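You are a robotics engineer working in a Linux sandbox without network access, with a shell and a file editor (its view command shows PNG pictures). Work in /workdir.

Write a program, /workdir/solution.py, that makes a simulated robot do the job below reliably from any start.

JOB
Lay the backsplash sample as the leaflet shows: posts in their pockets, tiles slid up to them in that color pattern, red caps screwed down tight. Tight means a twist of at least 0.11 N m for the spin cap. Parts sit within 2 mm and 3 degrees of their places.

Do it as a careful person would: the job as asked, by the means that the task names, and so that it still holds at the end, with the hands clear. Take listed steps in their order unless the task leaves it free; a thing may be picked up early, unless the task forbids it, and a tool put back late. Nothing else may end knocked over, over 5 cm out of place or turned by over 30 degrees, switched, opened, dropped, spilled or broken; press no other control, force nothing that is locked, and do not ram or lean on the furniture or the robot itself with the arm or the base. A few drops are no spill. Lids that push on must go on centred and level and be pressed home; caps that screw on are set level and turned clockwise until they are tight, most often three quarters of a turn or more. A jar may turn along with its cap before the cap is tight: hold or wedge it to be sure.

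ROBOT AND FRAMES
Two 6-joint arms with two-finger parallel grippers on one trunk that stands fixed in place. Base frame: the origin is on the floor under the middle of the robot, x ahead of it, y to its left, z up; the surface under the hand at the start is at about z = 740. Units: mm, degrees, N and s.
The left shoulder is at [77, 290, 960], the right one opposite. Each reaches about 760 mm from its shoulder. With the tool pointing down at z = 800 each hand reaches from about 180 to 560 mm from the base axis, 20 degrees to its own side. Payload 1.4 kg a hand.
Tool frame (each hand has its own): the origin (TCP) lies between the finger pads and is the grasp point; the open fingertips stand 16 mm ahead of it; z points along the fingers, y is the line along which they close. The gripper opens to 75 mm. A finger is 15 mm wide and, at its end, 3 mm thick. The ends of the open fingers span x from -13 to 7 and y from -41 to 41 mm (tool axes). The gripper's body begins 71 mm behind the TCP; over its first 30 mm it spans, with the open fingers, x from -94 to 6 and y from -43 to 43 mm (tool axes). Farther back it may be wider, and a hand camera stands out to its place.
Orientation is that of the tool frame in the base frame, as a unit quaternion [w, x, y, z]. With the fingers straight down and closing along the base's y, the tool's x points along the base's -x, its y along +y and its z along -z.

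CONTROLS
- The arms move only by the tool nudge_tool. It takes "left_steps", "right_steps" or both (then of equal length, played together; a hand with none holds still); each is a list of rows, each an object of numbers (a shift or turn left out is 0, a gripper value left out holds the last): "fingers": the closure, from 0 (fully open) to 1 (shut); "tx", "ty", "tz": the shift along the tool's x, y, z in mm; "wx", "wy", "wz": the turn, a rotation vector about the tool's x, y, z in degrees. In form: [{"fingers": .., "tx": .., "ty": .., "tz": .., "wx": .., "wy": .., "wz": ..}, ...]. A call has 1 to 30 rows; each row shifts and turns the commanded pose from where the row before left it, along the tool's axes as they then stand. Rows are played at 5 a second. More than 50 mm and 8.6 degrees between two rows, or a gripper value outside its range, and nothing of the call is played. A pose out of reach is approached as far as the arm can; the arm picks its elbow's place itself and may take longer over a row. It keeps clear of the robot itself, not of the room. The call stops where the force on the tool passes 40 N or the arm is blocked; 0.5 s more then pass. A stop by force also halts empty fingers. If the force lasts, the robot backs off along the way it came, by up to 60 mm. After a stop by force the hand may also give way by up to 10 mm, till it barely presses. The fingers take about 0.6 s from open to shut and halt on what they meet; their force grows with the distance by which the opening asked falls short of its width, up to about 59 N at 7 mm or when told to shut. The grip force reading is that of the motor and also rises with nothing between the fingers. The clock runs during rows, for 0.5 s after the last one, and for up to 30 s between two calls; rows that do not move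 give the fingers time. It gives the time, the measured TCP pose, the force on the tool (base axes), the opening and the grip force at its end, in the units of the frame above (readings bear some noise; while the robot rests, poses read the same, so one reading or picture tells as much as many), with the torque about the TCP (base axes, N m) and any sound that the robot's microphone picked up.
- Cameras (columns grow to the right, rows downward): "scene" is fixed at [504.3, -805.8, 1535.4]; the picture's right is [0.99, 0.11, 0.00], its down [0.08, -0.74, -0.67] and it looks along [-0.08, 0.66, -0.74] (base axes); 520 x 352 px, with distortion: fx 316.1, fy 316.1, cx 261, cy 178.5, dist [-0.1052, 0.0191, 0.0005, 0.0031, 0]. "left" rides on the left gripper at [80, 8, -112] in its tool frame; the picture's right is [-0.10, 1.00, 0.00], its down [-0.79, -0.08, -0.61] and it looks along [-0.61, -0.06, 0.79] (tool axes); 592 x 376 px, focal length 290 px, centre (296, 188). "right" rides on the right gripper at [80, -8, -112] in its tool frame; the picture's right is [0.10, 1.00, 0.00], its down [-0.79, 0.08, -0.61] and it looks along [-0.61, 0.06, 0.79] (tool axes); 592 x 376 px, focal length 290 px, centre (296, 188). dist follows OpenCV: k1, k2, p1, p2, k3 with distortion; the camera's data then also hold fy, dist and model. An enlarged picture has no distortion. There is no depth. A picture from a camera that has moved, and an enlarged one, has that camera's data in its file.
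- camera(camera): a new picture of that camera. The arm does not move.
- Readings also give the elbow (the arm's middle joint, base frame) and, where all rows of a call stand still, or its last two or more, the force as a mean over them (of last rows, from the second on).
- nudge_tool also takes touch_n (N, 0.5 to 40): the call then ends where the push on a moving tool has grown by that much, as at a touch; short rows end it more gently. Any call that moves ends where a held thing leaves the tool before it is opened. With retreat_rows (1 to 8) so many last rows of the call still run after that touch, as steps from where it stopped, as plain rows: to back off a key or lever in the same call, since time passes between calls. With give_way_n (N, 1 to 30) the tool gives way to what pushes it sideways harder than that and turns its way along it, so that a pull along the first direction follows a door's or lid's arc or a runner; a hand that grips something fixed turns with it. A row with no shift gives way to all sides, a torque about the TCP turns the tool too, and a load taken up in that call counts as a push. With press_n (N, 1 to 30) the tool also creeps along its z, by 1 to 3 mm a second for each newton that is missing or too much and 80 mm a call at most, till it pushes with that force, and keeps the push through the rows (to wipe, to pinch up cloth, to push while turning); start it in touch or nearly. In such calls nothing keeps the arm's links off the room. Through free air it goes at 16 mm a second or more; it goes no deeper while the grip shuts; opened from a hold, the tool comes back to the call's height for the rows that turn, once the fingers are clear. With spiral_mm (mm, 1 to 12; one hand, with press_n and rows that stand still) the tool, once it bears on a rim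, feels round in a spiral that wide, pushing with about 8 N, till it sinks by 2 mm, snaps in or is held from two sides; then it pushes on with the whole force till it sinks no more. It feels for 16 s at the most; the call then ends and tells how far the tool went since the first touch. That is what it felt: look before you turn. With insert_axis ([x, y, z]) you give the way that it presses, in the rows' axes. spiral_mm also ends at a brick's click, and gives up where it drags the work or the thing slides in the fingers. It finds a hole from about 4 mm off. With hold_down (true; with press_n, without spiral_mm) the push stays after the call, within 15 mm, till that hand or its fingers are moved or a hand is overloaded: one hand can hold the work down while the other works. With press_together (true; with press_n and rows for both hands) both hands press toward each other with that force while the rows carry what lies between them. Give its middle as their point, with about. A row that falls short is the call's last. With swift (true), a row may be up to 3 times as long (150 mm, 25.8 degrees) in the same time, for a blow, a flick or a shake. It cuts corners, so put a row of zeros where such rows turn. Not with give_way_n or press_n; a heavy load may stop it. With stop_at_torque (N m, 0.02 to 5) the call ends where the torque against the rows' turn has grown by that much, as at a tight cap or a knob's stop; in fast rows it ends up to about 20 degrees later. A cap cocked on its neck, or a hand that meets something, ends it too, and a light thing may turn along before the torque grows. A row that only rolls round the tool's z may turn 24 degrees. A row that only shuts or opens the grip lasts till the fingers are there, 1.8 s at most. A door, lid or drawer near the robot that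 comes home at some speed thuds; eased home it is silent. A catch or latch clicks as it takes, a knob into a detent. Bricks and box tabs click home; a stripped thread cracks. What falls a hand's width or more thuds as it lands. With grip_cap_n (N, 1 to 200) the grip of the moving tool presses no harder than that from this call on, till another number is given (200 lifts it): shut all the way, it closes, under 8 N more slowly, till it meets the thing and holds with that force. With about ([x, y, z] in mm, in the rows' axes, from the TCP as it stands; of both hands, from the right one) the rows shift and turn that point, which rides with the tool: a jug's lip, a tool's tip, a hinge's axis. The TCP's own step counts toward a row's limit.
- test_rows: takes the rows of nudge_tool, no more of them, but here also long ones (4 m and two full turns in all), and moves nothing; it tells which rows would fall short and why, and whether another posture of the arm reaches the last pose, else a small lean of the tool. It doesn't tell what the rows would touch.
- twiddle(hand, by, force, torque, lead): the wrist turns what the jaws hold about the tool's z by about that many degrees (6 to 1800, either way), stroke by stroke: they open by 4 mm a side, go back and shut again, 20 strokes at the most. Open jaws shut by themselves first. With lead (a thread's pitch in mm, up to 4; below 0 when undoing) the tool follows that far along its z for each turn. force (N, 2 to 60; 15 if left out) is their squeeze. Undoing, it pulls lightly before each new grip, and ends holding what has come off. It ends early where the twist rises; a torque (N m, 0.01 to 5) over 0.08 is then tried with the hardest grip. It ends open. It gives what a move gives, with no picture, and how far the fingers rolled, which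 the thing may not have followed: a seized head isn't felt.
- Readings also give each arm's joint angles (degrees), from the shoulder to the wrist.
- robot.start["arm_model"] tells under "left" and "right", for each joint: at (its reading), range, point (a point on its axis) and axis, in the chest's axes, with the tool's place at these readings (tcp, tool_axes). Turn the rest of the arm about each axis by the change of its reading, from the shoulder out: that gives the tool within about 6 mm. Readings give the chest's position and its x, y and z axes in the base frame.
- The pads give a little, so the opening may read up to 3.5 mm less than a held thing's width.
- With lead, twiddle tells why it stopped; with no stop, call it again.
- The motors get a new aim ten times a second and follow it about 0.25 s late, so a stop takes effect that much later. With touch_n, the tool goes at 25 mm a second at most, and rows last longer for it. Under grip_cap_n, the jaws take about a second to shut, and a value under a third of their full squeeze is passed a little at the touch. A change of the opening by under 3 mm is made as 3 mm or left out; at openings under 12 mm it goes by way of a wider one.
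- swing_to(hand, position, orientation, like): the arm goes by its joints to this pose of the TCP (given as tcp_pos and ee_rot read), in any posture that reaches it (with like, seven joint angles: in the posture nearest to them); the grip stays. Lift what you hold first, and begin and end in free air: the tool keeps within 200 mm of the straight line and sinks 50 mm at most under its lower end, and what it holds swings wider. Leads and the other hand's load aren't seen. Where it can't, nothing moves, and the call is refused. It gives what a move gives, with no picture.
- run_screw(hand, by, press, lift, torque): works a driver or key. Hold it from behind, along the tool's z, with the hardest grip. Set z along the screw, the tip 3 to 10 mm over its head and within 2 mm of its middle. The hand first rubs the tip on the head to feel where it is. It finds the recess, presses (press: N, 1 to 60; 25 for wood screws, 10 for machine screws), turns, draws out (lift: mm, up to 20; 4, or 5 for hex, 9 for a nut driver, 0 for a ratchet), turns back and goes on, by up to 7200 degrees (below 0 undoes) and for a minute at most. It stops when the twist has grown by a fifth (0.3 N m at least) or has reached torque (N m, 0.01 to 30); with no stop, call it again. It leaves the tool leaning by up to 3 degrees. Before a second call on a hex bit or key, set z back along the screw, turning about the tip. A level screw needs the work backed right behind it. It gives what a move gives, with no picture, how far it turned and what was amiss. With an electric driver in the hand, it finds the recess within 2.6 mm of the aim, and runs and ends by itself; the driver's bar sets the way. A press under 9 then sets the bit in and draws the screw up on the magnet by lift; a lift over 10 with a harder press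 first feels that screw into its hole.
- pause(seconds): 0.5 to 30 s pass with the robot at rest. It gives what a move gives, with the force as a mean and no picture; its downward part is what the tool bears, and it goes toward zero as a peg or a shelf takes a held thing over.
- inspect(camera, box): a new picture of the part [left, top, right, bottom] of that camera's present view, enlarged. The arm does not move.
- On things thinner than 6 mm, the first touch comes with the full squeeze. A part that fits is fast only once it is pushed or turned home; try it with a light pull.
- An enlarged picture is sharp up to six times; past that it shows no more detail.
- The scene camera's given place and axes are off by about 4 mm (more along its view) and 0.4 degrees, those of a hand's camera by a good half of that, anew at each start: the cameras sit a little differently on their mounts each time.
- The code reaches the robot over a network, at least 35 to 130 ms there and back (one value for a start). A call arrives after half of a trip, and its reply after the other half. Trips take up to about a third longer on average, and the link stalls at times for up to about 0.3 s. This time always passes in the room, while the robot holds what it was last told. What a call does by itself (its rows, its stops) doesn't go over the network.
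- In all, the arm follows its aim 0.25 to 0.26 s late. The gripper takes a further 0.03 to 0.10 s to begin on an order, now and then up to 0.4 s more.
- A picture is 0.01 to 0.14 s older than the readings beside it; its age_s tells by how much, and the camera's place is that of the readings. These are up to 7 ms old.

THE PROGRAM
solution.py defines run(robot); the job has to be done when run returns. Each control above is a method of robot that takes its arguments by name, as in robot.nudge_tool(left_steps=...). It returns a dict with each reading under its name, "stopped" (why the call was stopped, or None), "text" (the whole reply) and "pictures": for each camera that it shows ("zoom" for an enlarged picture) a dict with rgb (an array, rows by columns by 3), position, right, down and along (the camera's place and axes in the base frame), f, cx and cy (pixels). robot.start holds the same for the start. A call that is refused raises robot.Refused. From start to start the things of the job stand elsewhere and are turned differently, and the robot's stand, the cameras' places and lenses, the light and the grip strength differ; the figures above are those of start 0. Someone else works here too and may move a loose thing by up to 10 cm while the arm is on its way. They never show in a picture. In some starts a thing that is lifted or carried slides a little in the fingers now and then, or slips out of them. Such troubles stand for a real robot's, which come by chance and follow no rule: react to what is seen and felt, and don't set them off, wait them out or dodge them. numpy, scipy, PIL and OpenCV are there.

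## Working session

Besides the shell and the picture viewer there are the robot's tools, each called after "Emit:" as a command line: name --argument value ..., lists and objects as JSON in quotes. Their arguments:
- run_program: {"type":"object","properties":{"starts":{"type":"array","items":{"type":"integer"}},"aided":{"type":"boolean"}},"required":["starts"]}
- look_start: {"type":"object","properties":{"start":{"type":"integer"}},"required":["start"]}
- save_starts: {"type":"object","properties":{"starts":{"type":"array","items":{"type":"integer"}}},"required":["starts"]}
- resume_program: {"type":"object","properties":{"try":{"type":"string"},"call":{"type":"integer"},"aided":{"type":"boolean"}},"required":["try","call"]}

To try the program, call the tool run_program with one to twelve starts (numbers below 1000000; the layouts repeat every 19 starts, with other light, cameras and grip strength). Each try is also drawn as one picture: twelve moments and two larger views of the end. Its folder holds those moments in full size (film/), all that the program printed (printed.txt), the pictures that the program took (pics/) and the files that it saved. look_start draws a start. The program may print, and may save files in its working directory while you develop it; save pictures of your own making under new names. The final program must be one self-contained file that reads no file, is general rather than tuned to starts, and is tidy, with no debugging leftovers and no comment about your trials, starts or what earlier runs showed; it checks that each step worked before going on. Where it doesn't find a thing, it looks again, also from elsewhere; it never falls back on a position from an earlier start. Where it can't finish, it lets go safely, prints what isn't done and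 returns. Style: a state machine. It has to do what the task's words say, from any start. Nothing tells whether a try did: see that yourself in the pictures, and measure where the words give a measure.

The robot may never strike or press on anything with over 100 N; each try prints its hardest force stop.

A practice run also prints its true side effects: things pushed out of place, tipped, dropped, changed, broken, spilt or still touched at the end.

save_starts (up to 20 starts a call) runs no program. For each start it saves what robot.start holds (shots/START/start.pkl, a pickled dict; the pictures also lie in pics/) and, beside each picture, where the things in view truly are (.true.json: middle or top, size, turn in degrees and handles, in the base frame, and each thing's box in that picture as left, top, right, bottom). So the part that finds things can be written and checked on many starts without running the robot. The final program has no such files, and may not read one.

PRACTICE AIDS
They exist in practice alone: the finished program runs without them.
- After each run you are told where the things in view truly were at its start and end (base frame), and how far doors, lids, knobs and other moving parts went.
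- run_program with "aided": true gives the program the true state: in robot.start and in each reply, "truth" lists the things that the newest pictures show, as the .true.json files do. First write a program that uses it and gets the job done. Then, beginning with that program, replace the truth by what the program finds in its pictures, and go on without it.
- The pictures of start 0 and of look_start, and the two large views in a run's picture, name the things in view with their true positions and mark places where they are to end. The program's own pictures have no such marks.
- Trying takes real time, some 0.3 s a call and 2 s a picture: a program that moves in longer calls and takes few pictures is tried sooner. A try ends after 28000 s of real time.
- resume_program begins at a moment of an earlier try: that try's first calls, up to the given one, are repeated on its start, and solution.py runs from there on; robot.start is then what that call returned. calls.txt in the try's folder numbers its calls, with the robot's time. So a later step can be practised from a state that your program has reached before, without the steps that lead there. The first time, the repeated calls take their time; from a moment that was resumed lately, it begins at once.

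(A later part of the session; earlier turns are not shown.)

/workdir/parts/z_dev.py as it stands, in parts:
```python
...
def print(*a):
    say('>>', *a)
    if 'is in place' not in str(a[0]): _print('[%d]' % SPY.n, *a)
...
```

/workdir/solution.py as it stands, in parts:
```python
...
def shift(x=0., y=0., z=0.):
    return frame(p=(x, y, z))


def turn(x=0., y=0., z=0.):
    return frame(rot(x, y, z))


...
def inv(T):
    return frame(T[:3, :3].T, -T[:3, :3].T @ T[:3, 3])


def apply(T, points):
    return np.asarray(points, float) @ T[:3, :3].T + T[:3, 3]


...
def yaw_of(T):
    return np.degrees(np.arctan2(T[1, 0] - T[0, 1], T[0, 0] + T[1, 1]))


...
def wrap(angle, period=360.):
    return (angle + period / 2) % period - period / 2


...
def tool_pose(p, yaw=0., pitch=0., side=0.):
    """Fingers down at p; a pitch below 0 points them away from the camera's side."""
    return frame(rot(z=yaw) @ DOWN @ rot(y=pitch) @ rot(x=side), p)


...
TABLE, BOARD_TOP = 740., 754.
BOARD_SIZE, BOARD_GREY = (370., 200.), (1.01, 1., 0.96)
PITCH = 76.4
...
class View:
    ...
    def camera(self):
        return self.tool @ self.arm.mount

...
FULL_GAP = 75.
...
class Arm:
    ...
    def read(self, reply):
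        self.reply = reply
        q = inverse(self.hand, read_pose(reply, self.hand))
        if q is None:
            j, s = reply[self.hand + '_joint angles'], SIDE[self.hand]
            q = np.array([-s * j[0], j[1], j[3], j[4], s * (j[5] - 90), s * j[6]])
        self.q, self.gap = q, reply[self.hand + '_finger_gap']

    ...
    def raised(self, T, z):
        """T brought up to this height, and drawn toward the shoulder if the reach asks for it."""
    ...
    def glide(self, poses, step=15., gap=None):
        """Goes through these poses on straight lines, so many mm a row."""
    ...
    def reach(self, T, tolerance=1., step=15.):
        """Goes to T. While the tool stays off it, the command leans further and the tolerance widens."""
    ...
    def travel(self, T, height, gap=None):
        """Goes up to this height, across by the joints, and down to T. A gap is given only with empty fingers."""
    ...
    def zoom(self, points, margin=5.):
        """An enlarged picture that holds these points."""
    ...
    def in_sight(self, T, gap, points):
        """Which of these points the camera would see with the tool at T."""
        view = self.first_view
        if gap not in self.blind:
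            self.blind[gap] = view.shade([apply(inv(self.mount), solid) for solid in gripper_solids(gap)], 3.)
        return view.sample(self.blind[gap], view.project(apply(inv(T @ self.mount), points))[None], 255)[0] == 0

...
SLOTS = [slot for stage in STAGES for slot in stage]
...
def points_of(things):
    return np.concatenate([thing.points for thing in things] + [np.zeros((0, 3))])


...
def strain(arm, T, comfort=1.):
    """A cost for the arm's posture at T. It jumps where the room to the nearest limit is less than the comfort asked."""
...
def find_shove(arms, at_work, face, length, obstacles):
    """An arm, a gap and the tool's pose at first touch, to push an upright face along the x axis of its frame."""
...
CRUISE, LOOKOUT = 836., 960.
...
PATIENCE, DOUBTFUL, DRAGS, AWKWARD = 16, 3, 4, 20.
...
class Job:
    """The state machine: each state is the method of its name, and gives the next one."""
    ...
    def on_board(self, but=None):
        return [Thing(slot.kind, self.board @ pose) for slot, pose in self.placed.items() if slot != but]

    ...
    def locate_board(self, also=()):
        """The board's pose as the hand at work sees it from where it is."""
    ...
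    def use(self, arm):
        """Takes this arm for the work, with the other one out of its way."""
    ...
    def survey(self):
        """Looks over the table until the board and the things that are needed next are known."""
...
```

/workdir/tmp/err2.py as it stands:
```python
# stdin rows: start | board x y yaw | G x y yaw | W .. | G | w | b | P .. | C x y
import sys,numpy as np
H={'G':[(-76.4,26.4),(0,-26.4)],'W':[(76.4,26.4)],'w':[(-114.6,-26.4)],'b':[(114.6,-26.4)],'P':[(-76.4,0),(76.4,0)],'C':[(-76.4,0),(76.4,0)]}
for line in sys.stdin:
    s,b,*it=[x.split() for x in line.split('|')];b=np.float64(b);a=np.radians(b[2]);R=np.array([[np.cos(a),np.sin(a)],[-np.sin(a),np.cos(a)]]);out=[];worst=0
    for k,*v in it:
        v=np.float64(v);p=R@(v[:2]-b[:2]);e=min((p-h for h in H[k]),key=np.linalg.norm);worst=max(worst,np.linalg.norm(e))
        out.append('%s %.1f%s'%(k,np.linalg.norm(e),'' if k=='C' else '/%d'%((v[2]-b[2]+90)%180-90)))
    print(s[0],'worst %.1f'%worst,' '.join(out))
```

Emit:
run_program --starts '[249,250,251,252,253,254,255,256,257,258,259,260]'

```text
start 249: the program ran to its end; ended at 989 s after 634 calls; force stops 0; side effects: none; picture: runs/056_start249/film.png
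truly, at the start (base frame, mm): tile backer board middle [453.0, -5.0, 749.0], turned 103.0 degrees; green long tile middle [603.0, -351.0, 758.0], turned -97.0 degrees; white long tile middle [614.0, 301.0, 758.0], turned -93.0 degrees; green long tile middle [534.0, 305.0, 758.0], turned -93.0 degrees; white half tile middle [523.0, -341.0, 758.0], turned -97.0 degrees; blue half tile middle [444.0, -331.0, 758.0], turned -97.0 degrees; leveling post middle [408.0, 380.0, 764.0], turned 75.0 degrees; leveling post middle [501.0, -436.0, 762.0], turned -123.0 degrees; spin cap middle [337.0, 265.0, 758.0], turned -20.0 degrees; spin cap middle [376.0, -283.0, 760.0], turned -97.0 degrees; left tile board middle [499.0, 306.0, 747.0], turned -93.0 degrees; right tile board middle [489.0, -337.0, 747.0], turned -97.0 degrees
truly, at the end (base frame, mm): tile backer board middle [453.0, -5.0, 749.0], turned 103.0 degrees; green long tile middle [479.0, 1.0, 758.0], turned -77.0 degrees; white long tile middle [410.0, 64.0, 758.0], turned -77.0 degrees; green long tile middle [443.0, -86.0, 758.0], turned 102.0 degrees; white half tile middle [504.0, -111.0, 758.0], turned 102.0 degrees; blue half tile middle [454.0, 112.0, 758.0], turned -77.0 degrees; leveling post middle [437.0, 69.0, 768.0], turned -77.0 degrees; leveling post middle [470.0, -80.0, 768.0], turned -79.0 degrees; spin cap middle [437.0, 69.0, 776.0], turned 147.0 degrees; spin cap middle [470.0, -80.0, 776.0], turned 55.0 degrees; right tile board middle [488.0, -337.0, 747.0], turned -97.0 degrees; left tile board middle [499.0, 306.0, 747.0], turned -93.0 degrees
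The right post is in place.
The left post is in place.
The rear left green long tile is in place.
The rear right white long tile is in place.
The front right blue half tile is in place.
The front left white half tile is in place.
The front middle green long tile is in place.
The right cap is in place.
The left cap is in place.
The sample is laid and both caps are tight.

start 250: the program ran to its end; ended at 868 s after 575 calls; force stops 0; side effects: none; picture: runs/056_start250/film.png
truly, at the start (base frame, mm): tile backer board middle [317.0, -153.0, 749.0], turned 99.0 degrees; green long tile middle [498.0, -499.0, 758.0], turned -96.0 degrees; white long tile middle [457.0, 179.0, 758.0], turned -99.0 degrees; green long tile middle [378.0, 192.0, 758.0], turned -99.0 degrees; white half tile middle [419.0, -491.0, 758.0], turned -96.0 degrees; blue half tile middle [339.0, -482.0, 758.0], turned -96.0 degrees; leveling post middle [197.0, 212.0, 764.0], turned -6.0 degrees; leveling post middle [407.0, -393.0, 762.0], turned -155.0 degrees; spin cap middle [303.0, 233.0, 760.0], turned 152.0 degrees; spin cap middle [418.0, -582.0, 759.0], turned 149.0 degrees; left tile board middle [344.0, 197.0, 747.0], turned -99.0 degrees; right tile board middle [384.0, -487.0, 747.0], turned -96.0 degrees; teal crew t-shirt middle [672.0, 263.0, 784.0], its own corners (two of the hem, then the upper outer ends) [[578.0, 255.0, 743.0], [682.0, 282.0, 742.0], [591.0, 134.0, 752.0], [603.0, 322.0, 741.0]], the middle of its top edge [782.0, 231.0, 744.0], 12% lying open
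truly, at the end (base frame, mm): tile backer board middle [319.0, -153.0, 749.0], turned 100.0 degrees; green long tile middle [345.0, -149.0, 758.0], turned 100.0 degrees; white long tile middle [280.0, -82.0, 758.0], turned -80.0 degrees; green long tile middle [305.0, -233.0, 758.0], turned -80.0 degrees; white half tile middle [365.0, -262.0, 758.0], turned -81.0 degrees; blue half tile middle [326.0, -35.0, 758.0], turned 100.0 degrees; leveling post middle [332.0, -228.0, 768.0], turned -83.0 degrees; leveling post middle [306.0, -77.0, 768.0], turned -82.0 degrees; spin cap middle [306.0, -77.0, 776.0], turned 3.0 degrees; spin cap middle [332.0, -228.0, 776.0], turned 7.0 degrees; right tile board middle [384.0, -487.0, 747.0], turned -96.0 degrees; left tile board middle [344.0, 197.0, 747.0], turned -99.0 degrees
Setback in GRASP: the post is not where it was seen.
The left post is in place.
The right post is in place.
The rear left green long tile is in place.
The rear right white long tile is in place.
The front right blue half tile is in place.
The front left white half tile is in place.
The front middle green long tile is in place.
The right cap is in place.
The left cap is in place.
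The sample is laid and both caps are tight.

start 251: the program ran to its end; ended at 1007 s after 695 calls; force stops 0; side effects: none; picture: runs/056_start251/film.png
truly, at the start (base frame, mm): tile backer board middle [534.0, -80.0, 749.0], turned -80.0 degrees; green long tile middle [610.0, -395.0, 758.0], turned -90.0 degrees; white long tile middle [609.0, 243.0, 758.0], turned -99.0 degrees; green long tile middle [530.0, 256.0, 758.0], turned -99.0 degrees; white half tile middle [530.0, -395.0, 758.0], turned -90.0 degrees; blue half tile middle [450.0, -395.0, 758.0], turned -90.0 degrees; leveling post middle [402.0, 181.0, 762.0], turned 149.0 degrees; leveling post middle [501.0, -491.0, 762.0], turned 49.0 degrees; spin cap middle [334.0, 198.0, 759.0], turned -14.0 degrees; spin cap middle [333.0, -479.0, 758.0], turned 137.0 degrees; left tile board middle [496.0, 261.0, 747.0], turned -99.0 degrees; right tile board middle [495.0, -395.0, 747.0], turned -90.0 degrees
truly, at the end (base frame, mm): tile backer board middle [534.0, -80.0, 749.0], turned -80.0 degrees; green long tile middle [508.0, -84.0, 758.0], turned 100.0 degrees; white long tile middle [573.0, -150.0, 758.0], turned -80.0 degrees; green long tile middle [547.0, 0.0, 758.0], turned 100.0 degrees; white half tile middle [489.0, 29.0, 758.0], turned 100.0 degrees; blue half tile middle [527.0, -197.0, 758.0], turned 101.0 degrees; spin cap middle [522.0, -5.0, 776.0], turned -3.0 degrees; spin cap middle [547.0, -155.0, 776.0], turned -4.0 degrees; right tile board middle [495.0, -395.0, 747.0], turned -90.0 degrees; left tile board middle [496.0, 261.0, 747.0], turned -99.0 degrees
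Setback in PUT: the post is not in the hand as it was taken.
The left post does not sit as it should.
The left post is in place.
The right post is in place.
The rear left green long tile is in place.
The rear right white long tile is in place.
The front right blue half tile is in place.
The front left white half tile is in place.
The front middle green long tile is in place.
The right cap is in place.
The left cap is in place.
The sample is laid and both caps are tight.

start 252: the program ran to its end; ended at 900 s after 568 calls; force stops 0; side effects: none; picture: runs/056_start252/film.png
truly, at the start (base frame, mm): tile backer board middle [402.0, -184.0, 749.0], turned 89.0 degrees; green long tile middle [507.0, -482.0, 758.0], turned -88.0 degrees; white long tile middle [489.0, 165.0, 758.0], turned -89.0 degrees; green long tile middle [409.0, 163.0, 758.0], turned -89.0 degrees; white half tile middle [427.0, -485.0, 758.0], turned -88.0 degrees; blue half tile middle [347.0, -488.0, 758.0], turned -88.0 degrees; leveling post middle [293.0, 198.0, 764.0], turned -110.0 degrees; leveling post middle [276.0, -530.0, 764.0], turned -88.0 degrees; spin cap middle [337.0, 121.0, 760.0], turned 116.0 degrees; spin cap middle [420.0, -558.0, 760.0], turned -94.0 degrees; left tile board middle [374.0, 163.0, 747.0], turned -89.0 degrees; right tile board middle [392.0, -486.0, 747.0], turned -88.0 degrees
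truly, at the end (base frame, mm): tile backer board middle [402.0, -184.0, 749.0], turned 89.0 degrees; green long tile middle [428.0, -184.0, 758.0], turned 89.0 degrees; white long tile middle [376.0, -106.0, 758.0], turned -91.0 degrees; green long tile middle [374.0, -259.0, 758.0], turned -91.0 degrees; white half tile middle [426.0, -299.0, 758.0], turned 89.0 degrees; blue half tile middle [430.0, -70.0, 758.0], turned 89.0 degrees; leveling post middle [403.0, -107.0, 768.0], turned -93.0 degrees; spin cap middle [400.0, -261.0, 776.0], turned -123.0 degrees; spin cap middle [403.0, -107.0, 776.0], turned 76.0 degrees; right tile board middle [392.0, -486.0, 747.0], turned -88.0 degrees; left tile board middle [373.0, 163.0, 747.0], turned -89.0 degrees; diverter board middle [600.0, 685.0, 748.0], turned -90.0 degrees
The right post is in place.
The left post is in place.
The rear left green long tile is in place.
The rear right white long tile is in place.
The front right blue half tile is in place.
The front left white half tile is in place.
The front middle green long tile is in place.
The left cap is in place.
The right cap is in place.
The sample is laid and both caps are tight.

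start 253: the program ran to its end; ended at 962 s after 639 calls; force stops 0; side effects: none; picture: runs/056_start253/film.png
truly, at the start (base frame, mm): tile backer board middle [377.0, -16.0, 749.0], turned -106.0 degrees; green long tile middle [515.0, -352.0, 758.0], turned -94.0 degrees; white long tile middle [529.0, 348.0, 758.0], turned -85.0 degrees; green long tile middle [449.0, 340.0, 758.0], turned -85.0 degrees; white half tile middle [436.0, -346.0, 758.0], turned -94.0 degrees; blue half tile middle [356.0, -340.0, 758.0], turned -94.0 degrees; leveling post middle [351.0, 361.0, 764.0], turned 141.0 degrees; leveling post middle [443.0, -424.0, 764.0], turned 76.0 degrees; spin cap middle [376.0, 261.0, 760.0], turned 67.0 degrees; spin cap middle [456.0, -267.0, 760.0], turned 111.0 degrees; left tile board middle [414.0, 337.0, 747.0], turned -85.0 degrees; right tile board middle [401.0, -344.0, 747.0], turned -94.0 degrees
truly, at the end (base frame, mm): tile backer board middle [377.0, -16.0, 749.0], turned -106.0 degrees; green long tile middle [352.0, -9.0, 758.0], turned 74.0 degrees; white long tile middle [382.0, -96.0, 758.0], turned -106.0 degrees; green long tile middle [423.0, 50.0, 758.0], turned -105.0 degrees; white half tile middle [383.0, 102.0, 758.0], turned 74.0 degrees; blue half tile middle [321.0, -119.0, 758.0], turned -105.0 degrees; leveling post middle [398.0, 58.0, 768.0], turned 73.0 degrees; leveling post middle [357.0, -90.0, 768.0], turned -108.0 degrees; spin cap middle [398.0, 58.0, 776.0], turned -103.0 degrees; spin cap middle [357.0, -90.0, 776.0], turned 34.0 degrees; right tile board middle [401.0, -344.0, 747.0], turned -94.0 degrees; left tile board middle [414.0, 337.0, 747.0], turned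 -85.0 degrees; cold handle middle [494.0, 800.0, 787.0], turned -90.0 degrees
The left post is in place.
Setback in PUT: the right arm was stopped: stopped in row 7 (right hand): the held thing left the tool; the commanded pose is now the measured one.
The post has left the hand.
The right post is in place.
The rear left green long tile is in place.
The rear right white long tile is in place.
The front right blue half tile does not sit as it should.
The front right blue half tile is in place.
The front left white half tile does not sit as it should.
The front left white half tile is in place.
The front middle green long tile is in place.
The left cap is in place.
The right cap is in place.
The sample is laid and both caps are tight.

start 254: the program ran to its end; ended at 951 s after 653 calls; force stops 0; side effects: none; picture: runs/056_start254/film.png
truly, at the start (base frame, mm): tile backer board middle [500.0, -162.0, 749.0], turned -101.0 degrees; green long tile middle [573.0, -498.0, 758.0], turned -89.0 degrees; white long tile middle [555.0, 151.0, 758.0], turned -97.0 degrees; green long tile middle [475.0, 161.0, 758.0], turned -97.0 degrees; white half tile middle [493.0, -499.0, 758.0], turned -89.0 degrees; blue half tile middle [413.0, -500.0, 758.0], turned -89.0 degrees; leveling post middle [329.0, 251.0, 764.0], turned -177.0 degrees; leveling post middle [283.0, -566.0, 758.0], turned 83.0 degrees; spin cap middle [414.0, 215.0, 760.0], turned 6.0 degrees; spin cap middle [324.0, -418.0, 760.0], turned 39.0 degrees; right tile board middle [458.0, -499.0, 747.0], turned -89.0 degrees; cold handle middle [544.0, 650.0, 787.0], turned -90.0 degrees; left tile board middle [441.0, 166.0, 747.0], turned -97.0 degrees
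truly, at the end (base frame, mm): tile backer board middle [501.0, -162.0, 749.0], turned -101.0 degrees; green long tile middle [474.0, -157.0, 758.0], turned -101.0 degrees; white long tile middle [512.0, -242.0, 758.0], turned -101.0 degrees; green long tile middle [543.0, -92.0, 758.0], turned -102.0 degrees; white half tile middle [496.0, -45.0, 758.0], turned 78.0 degrees; blue half tile middle [453.0, -270.0, 758.0], turned 79.0 degrees; leveling post middle [485.0, -237.0, 768.0], turned -103.0 degrees; leveling post middle [515.0, -87.0, 768.0], turned -103.0 degrees; spin cap middle [485.0, -237.0, 776.0], turned 1.0 degrees; spin cap middle [515.0, -87.0, 776.0], turned 96.0 degrees; right tile board middle [458.0, -499.0, 747.0], turned -89.0 degrees; cold handle middle [544.0, 650.0, 787.0], turned -90.0 degrees; left tile board middle [441.0, 166.0, 747.0], turned -97.0 degrees; knurled bonnet nut middle [550.0, 733.0, 766.0], turned -90.0 degrees
The left post is in place.
The right post is in place.
The rear left green long tile is in place.
The rear right white long tile is in place.
The front right blue half tile is in place.
The front left white half tile is in place.
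The front middle green long tile is in place.
The left cap is in place.
The right cap is in place.
The sample is laid and both caps are tight.

start 255: the program ran to its end; ended at 955 s after 632 calls; force stops 0; side effects: none; picture: runs/056_start255/film.png
truly, at the start (base frame, mm): tile backer board middle [470.0, -111.0, 749.0], turned 103.0 degrees; green long tile middle [647.0, -446.0, 758.0], turned -88.0 degrees; white long tile middle [606.0, 233.0, 758.0], turned -87.0 degrees; green long tile middle [526.0, 228.0, 758.0], turned -87.0 degrees; white half tile middle [567.0, -449.0, 758.0], turned -88.0 degrees; blue half tile middle [487.0, -453.0, 758.0], turned -88.0 degrees; leveling post middle [436.0, 213.0, 764.0], turned 175.0 degrees; leveling post middle [377.0, -524.0, 762.0], turned 24.0 degrees; spin cap middle [346.0, 198.0, 760.0], turned -176.0 degrees; spin cap middle [371.0, -377.0, 759.0], turned -110.0 degrees; right tile board middle [532.0, -451.0, 747.0], turned -88.0 degrees; left tile board middle [491.0, 226.0, 747.0], turned -87.0 degrees; cold handle middle [594.0, 700.0, 787.0], turned -90.0 degrees
truly, at the end (base frame, mm): tile backer board middle [470.0, -111.0, 749.0], turned 103.0 degrees; green long tile middle [496.0, -105.0, 758.0], turned 103.0 degrees; white long tile middle [427.0, -42.0, 758.0], turned -78.0 degrees; green long tile middle [461.0, -191.0, 758.0], turned -78.0 degrees; white half tile middle [521.0, -217.0, 758.0], turned -77.0 degrees; blue half tile middle [471.0, 7.0, 758.0], turned -77.0 degrees; leveling post middle [454.0, -36.0, 768.0], turned -79.0 degrees; leveling post middle [487.0, -186.0, 768.0], turned 100.0 degrees; spin cap middle [454.0, -36.0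, 776.0], turned -174.0 degrees; spin cap middle [487.0, -186.0, 776.0], turned 45.0 degrees; right tile board middle [532.0, -451.0, 747.0], turned -88.0 degrees; left tile board middle [491.0, 226.0, 747.0], turned -87.0 degrees; cold handle middle [594.0, 700.0, 787.0], turned -90.0 degrees
No post is where it was seen.
The left post is in place.
The right post is in place.
The rear left green long tile is in place.
The rear right white long tile is in place.
The front right blue half tile is in place.
The front left white half tile is in place.
The front middle green long tile is in place.
The right cap is in place.
Setback in SCREW: the right arm was stopped: stopped in row 3 (right hand): the held thing left the tool; the commanded pose is now the measured one.
The left cap is in place.
The sample is laid and both caps are tight.

start 256: the program ran to its end; ended at 1089 s after 757 calls; force stops 0; side effects: none; picture: runs/056_start256/film.png
truly, at the start (base frame, mm): tile backer board middle [540.0, -12.0, 749.0], turned -84.0 degrees; green long tile middle [632.0, -315.0, 758.0], turned -69.0 degrees; white long tile middle [616.0, 318.0, 758.0], turned -85.0 degrees; green long tile middle [536.0, 311.0, 758.0], turned -85.0 degrees; white half tile middle [557.0, -343.0, 758.0], turned -69.0 degrees; blue half tile middle [482.0, -372.0, 758.0], turned -69.0 degrees; leveling post middle [415.0, 397.0, 762.0], turned -173.0 degrees; leveling post middle [523.0, -253.0, 762.0], turned -120.0 degrees; spin cap middle [338.0, 301.0, 758.0], turned 74.0 degrees; spin cap middle [568.0, -420.0, 760.0], turned -146.0 degrees; left tile board middle [501.0, 308.0, 747.0], turned -85.0 degrees; right tile board middle [524.0, -356.0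, 747.0], turned -69.0 degrees
truly, at the end (base frame, mm): tile backer board middle [540.0, -12.0, 749.0], turned -84.0 degrees; green long tile middle [513.0, -14.0, 758.0], turned 95.0 degrees; white long tile middle [574.0, -86.0, 758.0], turned 96.0 degrees; green long tile middle [559.0, 67.0, 758.0], turned -84.0 degrees; white half tile middle [501.0, 100.0, 758.0], turned 96.0 degrees; blue half tile middle [525.0, -129.0, 758.0], turned 96.0 degrees; leveling post middle [549.0, -88.0, 768.0], turned 95.0 degrees; spin cap middle [533.0, 64.0, 776.0], turned -7.0 degrees; spin cap middle [549.0, -88.0, 776.0], turned -129.0 degrees; left tile board middle [502.0, 307.0, 747.0], turned -85.0 degrees; right tile board middle [524.0, -356.0, 747.0], turned -69.0 degrees
The left post is in place.
No post is where it was seen.
The right post is in place.
The rear left green long tile is in place.
The rear right white long tile is in place.
The front right blue half tile is in place.
The front left white half tile is in place.
The front middle green long tile is in place.
The front middle green long tile stands 1.3 mm off.
The left cap is in place.
The right cap is in place.
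The sample is laid and both caps are tight.

start 257: the program ran to its end; ended at 1083 s after 710 calls; force stops 0; side effects: none; picture: runs/056_start257/film.png
truly, at the start (base frame, mm): tile backer board middle [545.0, -120.0, 749.0], turned 91.0 degrees; green long tile middle [600.0, -473.0, 758.0], turned -98.0 degrees; white long tile middle [653.0, 188.0, 758.0], turned -92.0 degrees; green long tile middle [574.0, 191.0, 758.0], turned -92.0 degrees; white half tile middle [520.0, -463.0, 758.0], turned -98.0 degrees; blue half tile middle [441.0, -452.0, 758.0], turned -98.0 degrees; leveling post middle [442.0, 276.0, 764.0], turned 15.0 degrees; leveling post middle [353.0, -421.0, 764.0], turned 127.0 degrees; spin cap middle [506.0, 271.0, 760.0], turned 156.0 degrees; spin cap middle [457.0, -537.0, 760.0], turned -176.0 degrees; left tile board middle [539.0, 193.0, 747.0], turned -92.0 degrees; right tile board middle [486.0, -458.0, 747.0], turned -98.0 degrees
truly, at the end (base frame, mm): tile backer board middle [545.0, -120.0, 749.0], turned 91.0 degrees; green long tile middle [573.0, -120.0, 758.0], turned 92.0 degrees; white long tile middle [518.0, -44.0, 758.0], turned -89.0 degrees; green long tile middle [520.0, -197.0, 758.0], turned 91.0 degrees; white half tile middle [574.0, -234.0, 758.0], turned -89.0 degrees; blue half tile middle [570.0, -5.0, 758.0], turned 92.0 degrees; leveling post middle [545.0, -43.0, 768.0], turned -89.0 degrees; spin cap middle [545.0, -43.0, 776.0], turned 68.0 degrees; spin cap middle [547.0, -197.0, 776.0], turned -8.0 degrees; right tile board middle [486.0, -458.0, 747.0], turned -98.0 degrees; cold handle middle [594.0, 700.0, 787.0], turned -90.0 degrees; left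 tile board middle [539.0, 193.0, 747.0], turned -92.0 degrees
The left post is in place.
The right post does not sit as it should.
The right post is in place.
The rear left green long tile is in place.
The rear right white long tile is in place.
The front right blue half tile is in place.
The front left white half tile is in place.
The front middle green long tile is in place.
The left cap is in place.
The right cap is in place.
The sample is laid and both caps are tight.

start 258: the program ran to its end; ended at 866 s after 574 calls; force stops 0; side effects: none; picture: runs/056_start258/film.png
truly, at the start (base frame, mm): tile backer board middle [405.0, -248.0, 749.0], turned -90.0 degrees; green long tile middle [510.0, -555.0, 758.0], turned -89.0 degrees; white long tile middle [459.0, 166.0, 758.0], turned -96.0 degrees; green long tile middle [380.0, 174.0, 758.0], turned -96.0 degrees; white half tile middle [430.0, -556.0, 758.0], turned -89.0 degrees; blue half tile middle [350.0, -557.0, 758.0], turned -89.0 degrees; leveling post middle [290.0, 91.0, 762.0], turned -95.0 degrees; leveling post middle [364.0, -638.0, 764.0], turned 21.0 degrees; spin cap middle [311.0, 202.0, 760.0], turned -79.0 degrees; spin cap middle [237.0, -476.0, 759.0], turned -33.0 degrees; left tile board middle [345.0, 178.0, 747.0], turned -96.0 degrees; right tile board middle [395.0, -557.0, 747.0], turned -89.0 degrees
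truly, at the end (base frame, mm): tile backer board middle [405.0, -248.0, 749.0], turned -90.0 degrees; green long tile middle [378.0, -248.0, 758.0], turned 90.0 degrees; white long tile middle [431.0, -325.0, 758.0], turned -90.0 degrees; green long tile middle [431.0, -172.0, 758.0], turned -90.0 degrees; white half tile middle [378.0, -134.0, 758.0], turned 90.0 degrees; blue half tile middle [378.0, -363.0, 758.0], turned -90.0 degrees; leveling post middle [404.0, -172.0, 768.0], turned 89.0 degrees; leveling post middle [405.0, -325.0, 768.0], turned 87.0 degrees; spin cap middle [405.0, -325.0, 776.0], turned 147.0 degrees; spin cap middle [404.0, -172.0, 776.0], turned -113.0 degrees; right tile board middle [395.0, -557.0, 747.0], turned -89.0 degrees; cold handle middle [444.0, 600.0, 787.0], turned -90.0 degrees; left tile board middle [345.0, 178.0, 747.0], turned -96.0 degrees; diverter board middle [550.0, 635.0, 748.0], turned -90.0 degrees
The left post is in place.
The right post is in place.
The rear left green long tile is in place.
The rear right white long tile is in place.
The front right blue half tile is in place.
The front left white half tile is in place.
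The front middle green long tile is in place.
The left cap is in place.
The right cap is in place.
The sample is laid and both caps are tight.

start 259: the program ran to its end; ended at 860 s after 559 calls; force stops 0; side effects: none; picture: runs/056_start259/film.png
truly, at the start (base frame, mm): tile backer board middle [363.0, -48.0, 749.0], turned -99.0 degrees; green long tile middle [474.0, -441.0, 758.0], turned -76.0 degrees; white long tile middle [459.0, 294.0, 758.0], turned -85.0 degrees; green long tile middle [379.0, 287.0, 758.0], turned -85.0 degrees; white half tile middle [396.0, -460.0, 758.0], turned -76.0 degrees; blue half tile middle [318.0, -480.0, 758.0], turned -76.0 degrees; leveling post middle [270.0, 337.0, 764.0], turned -16.0 degrees; leveling post middle [327.0, -377.0, 762.0], turned 157.0 degrees; spin cap middle [237.0, 257.0, 760.0], turned -79.0 degrees; spin cap middle [239.0, -483.0, 760.0], turned 157.0 degrees; left tile board middle [344.0, 284.0, 747.0], turned -85.0 degrees; right tile board middle [362.0, -469.0, 747.0], turned -76.0 degrees; teal crew t-shirt middle [672.0, 363.0, 784.0], its own corners (two of the hem, then the upper outer ends) [[578.0, 355.0, 743.0], [682.0, 382.0, 742.0], [591.0, 234.0, 752.0], [603.0, 423.0, 741.0]], the middle of its top edge [782.0, 331.0, 744.0], 12% lying open
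truly, at the end (base frame, mm): tile backer board middle [363.0, -48.0, 749.0], turned -99.0 degrees; green long tile middle [337.0, -44.0, 758.0], turned 81.0 degrees; white long tile middle [377.0, -128.0, 758.0], turned -100.0 degrees; green long tile middle [402.0, 23.0, 758.0], turned -99.0 degrees; white half tile middle [355.0, 70.0, 758.0], turned 80.0 degrees; blue half tile middle [318.0, -156.0, 758.0], turned 81.0 degrees; leveling post middle [375.0, 28.0, 768.0], turned -101.0 degrees; leveling post middle [351.0, -123.0, 768.0], turned -101.0 degrees; spin cap middle [375.0, 28.0, 776.0], turned 123.0 degrees; spin cap middle [351.0, -123.0, 776.0], turned 55.0 degrees; right tile board middle [362.0, -469.0, 747.0], turned -76.0 degrees; left tile board middle [344.0, 284.0, 747.0], turned -85.0 degrees; cold handle middle [444.0, 750.0, 787.0], turned -90.0 degrees; teal crew t-shirt middle [672.0, 363.0, 784.0], its own corners (two of the hem, then the upper outer ends) [[578.0, 355.0, 743.0], [682.0, 382.0, 742.0], [591.0, 234.0, 752.0], [603.0, 423.0, 741.0]], the middle of its top edge [782.0, 331.0, 744.0], 12% lying open; bearing ring middle [540.0, 750.0, 760.0], turned -90.0 degrees
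The left post is in place.
The right post is in place.
The rear left green long tile is in place.
The rear right white long tile is in place.
The front right blue half tile is in place.
The front left white half tile is in place.
The front middle green long tile is in place.
The left cap is in place.
The right cap is in place.
The sample is laid and both caps are tight.

start 260: the program ran to its end; ended at 877 s after 589 calls; force stops 0; side effects: none; picture: runs/056_start260/film.png
truly, at the start (base frame, mm): tile backer board middle [462.0, -225.0, 749.0], turned -94.0 degrees; green long tile middle [545.0, -527.0, 758.0], turned -87.0 degrees; white long tile middle [564.0, 113.0, 758.0], turned -84.0 degrees; green long tile middle [484.0, 106.0, 758.0], turned -84.0 degrees; white half tile middle [465.0, -531.0, 758.0], turned -87.0 degrees; blue half tile middle [385.0, -536.0, 758.0], turned -87.0 degrees; leveling post middle [325.0, 169.0, 764.0], turned 119.0 degrees; leveling post middle [481.0, -631.0, 761.0], turned 85.0 degrees; spin cap middle [312.0, 67.0, 760.0], turned 95.0 degrees; spin cap middle [345.0, -617.0, 760.0], turned -29.0 degrees; left tile board middle [450.0, 102.0, 747.0], turned -84.0 degrees; right tile board middle [430.0, -534.0, 747.0], turned -87.0 degrees
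truly, at the end (base frame, mm): tile backer board middle [462.0, -225.0, 749.0], turned -94.0 degrees; green long tile middle [435.0, -223.0, 758.0], turned 86.0 degrees; white long tile middle [483.0, -304.0, 758.0], turned -95.0 degrees; green long tile middle [494.0, -151.0, 758.0], turned -94.0 degrees; white half tile middle [444.0, -109.0, 758.0], turned 85.0 degrees; blue half tile middle [427.0, -337.0, 758.0], turned -94.0 degrees; leveling post middle [468.0, -149.0, 768.0], turned 84.0 degrees; spin cap middle [468.0, -149.0, 776.0], turned -19.0 degrees; spin cap middle [457.0, -302.0, 776.0], turned 34.0 degrees; right tile board middle [430.0, -534.0, 747.0], turned -87.0 degrees; cold handle middle [544.0, 600.0, 787.0], turned -90.0 degrees; knurled bonnet nut middle [550.0, 683.0, 766.0], turned -90.0 degrees; bearing ring middle [640.0, 600.0, 760.0], turned -90.0 degrees; left tile board middle [450.0, 102.0, 747.0], turned -84.0 degrees
The left post is in place.
The right post is in place.
The rear left green long tile is in place.
The rear right white long tile is in place.
The front right blue half tile is in place.
The front left white half tile is in place.
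The front middle green long tile is in place.
The left cap is in place.
The right cap is in place.
The sample is laid and both caps are tight.
```

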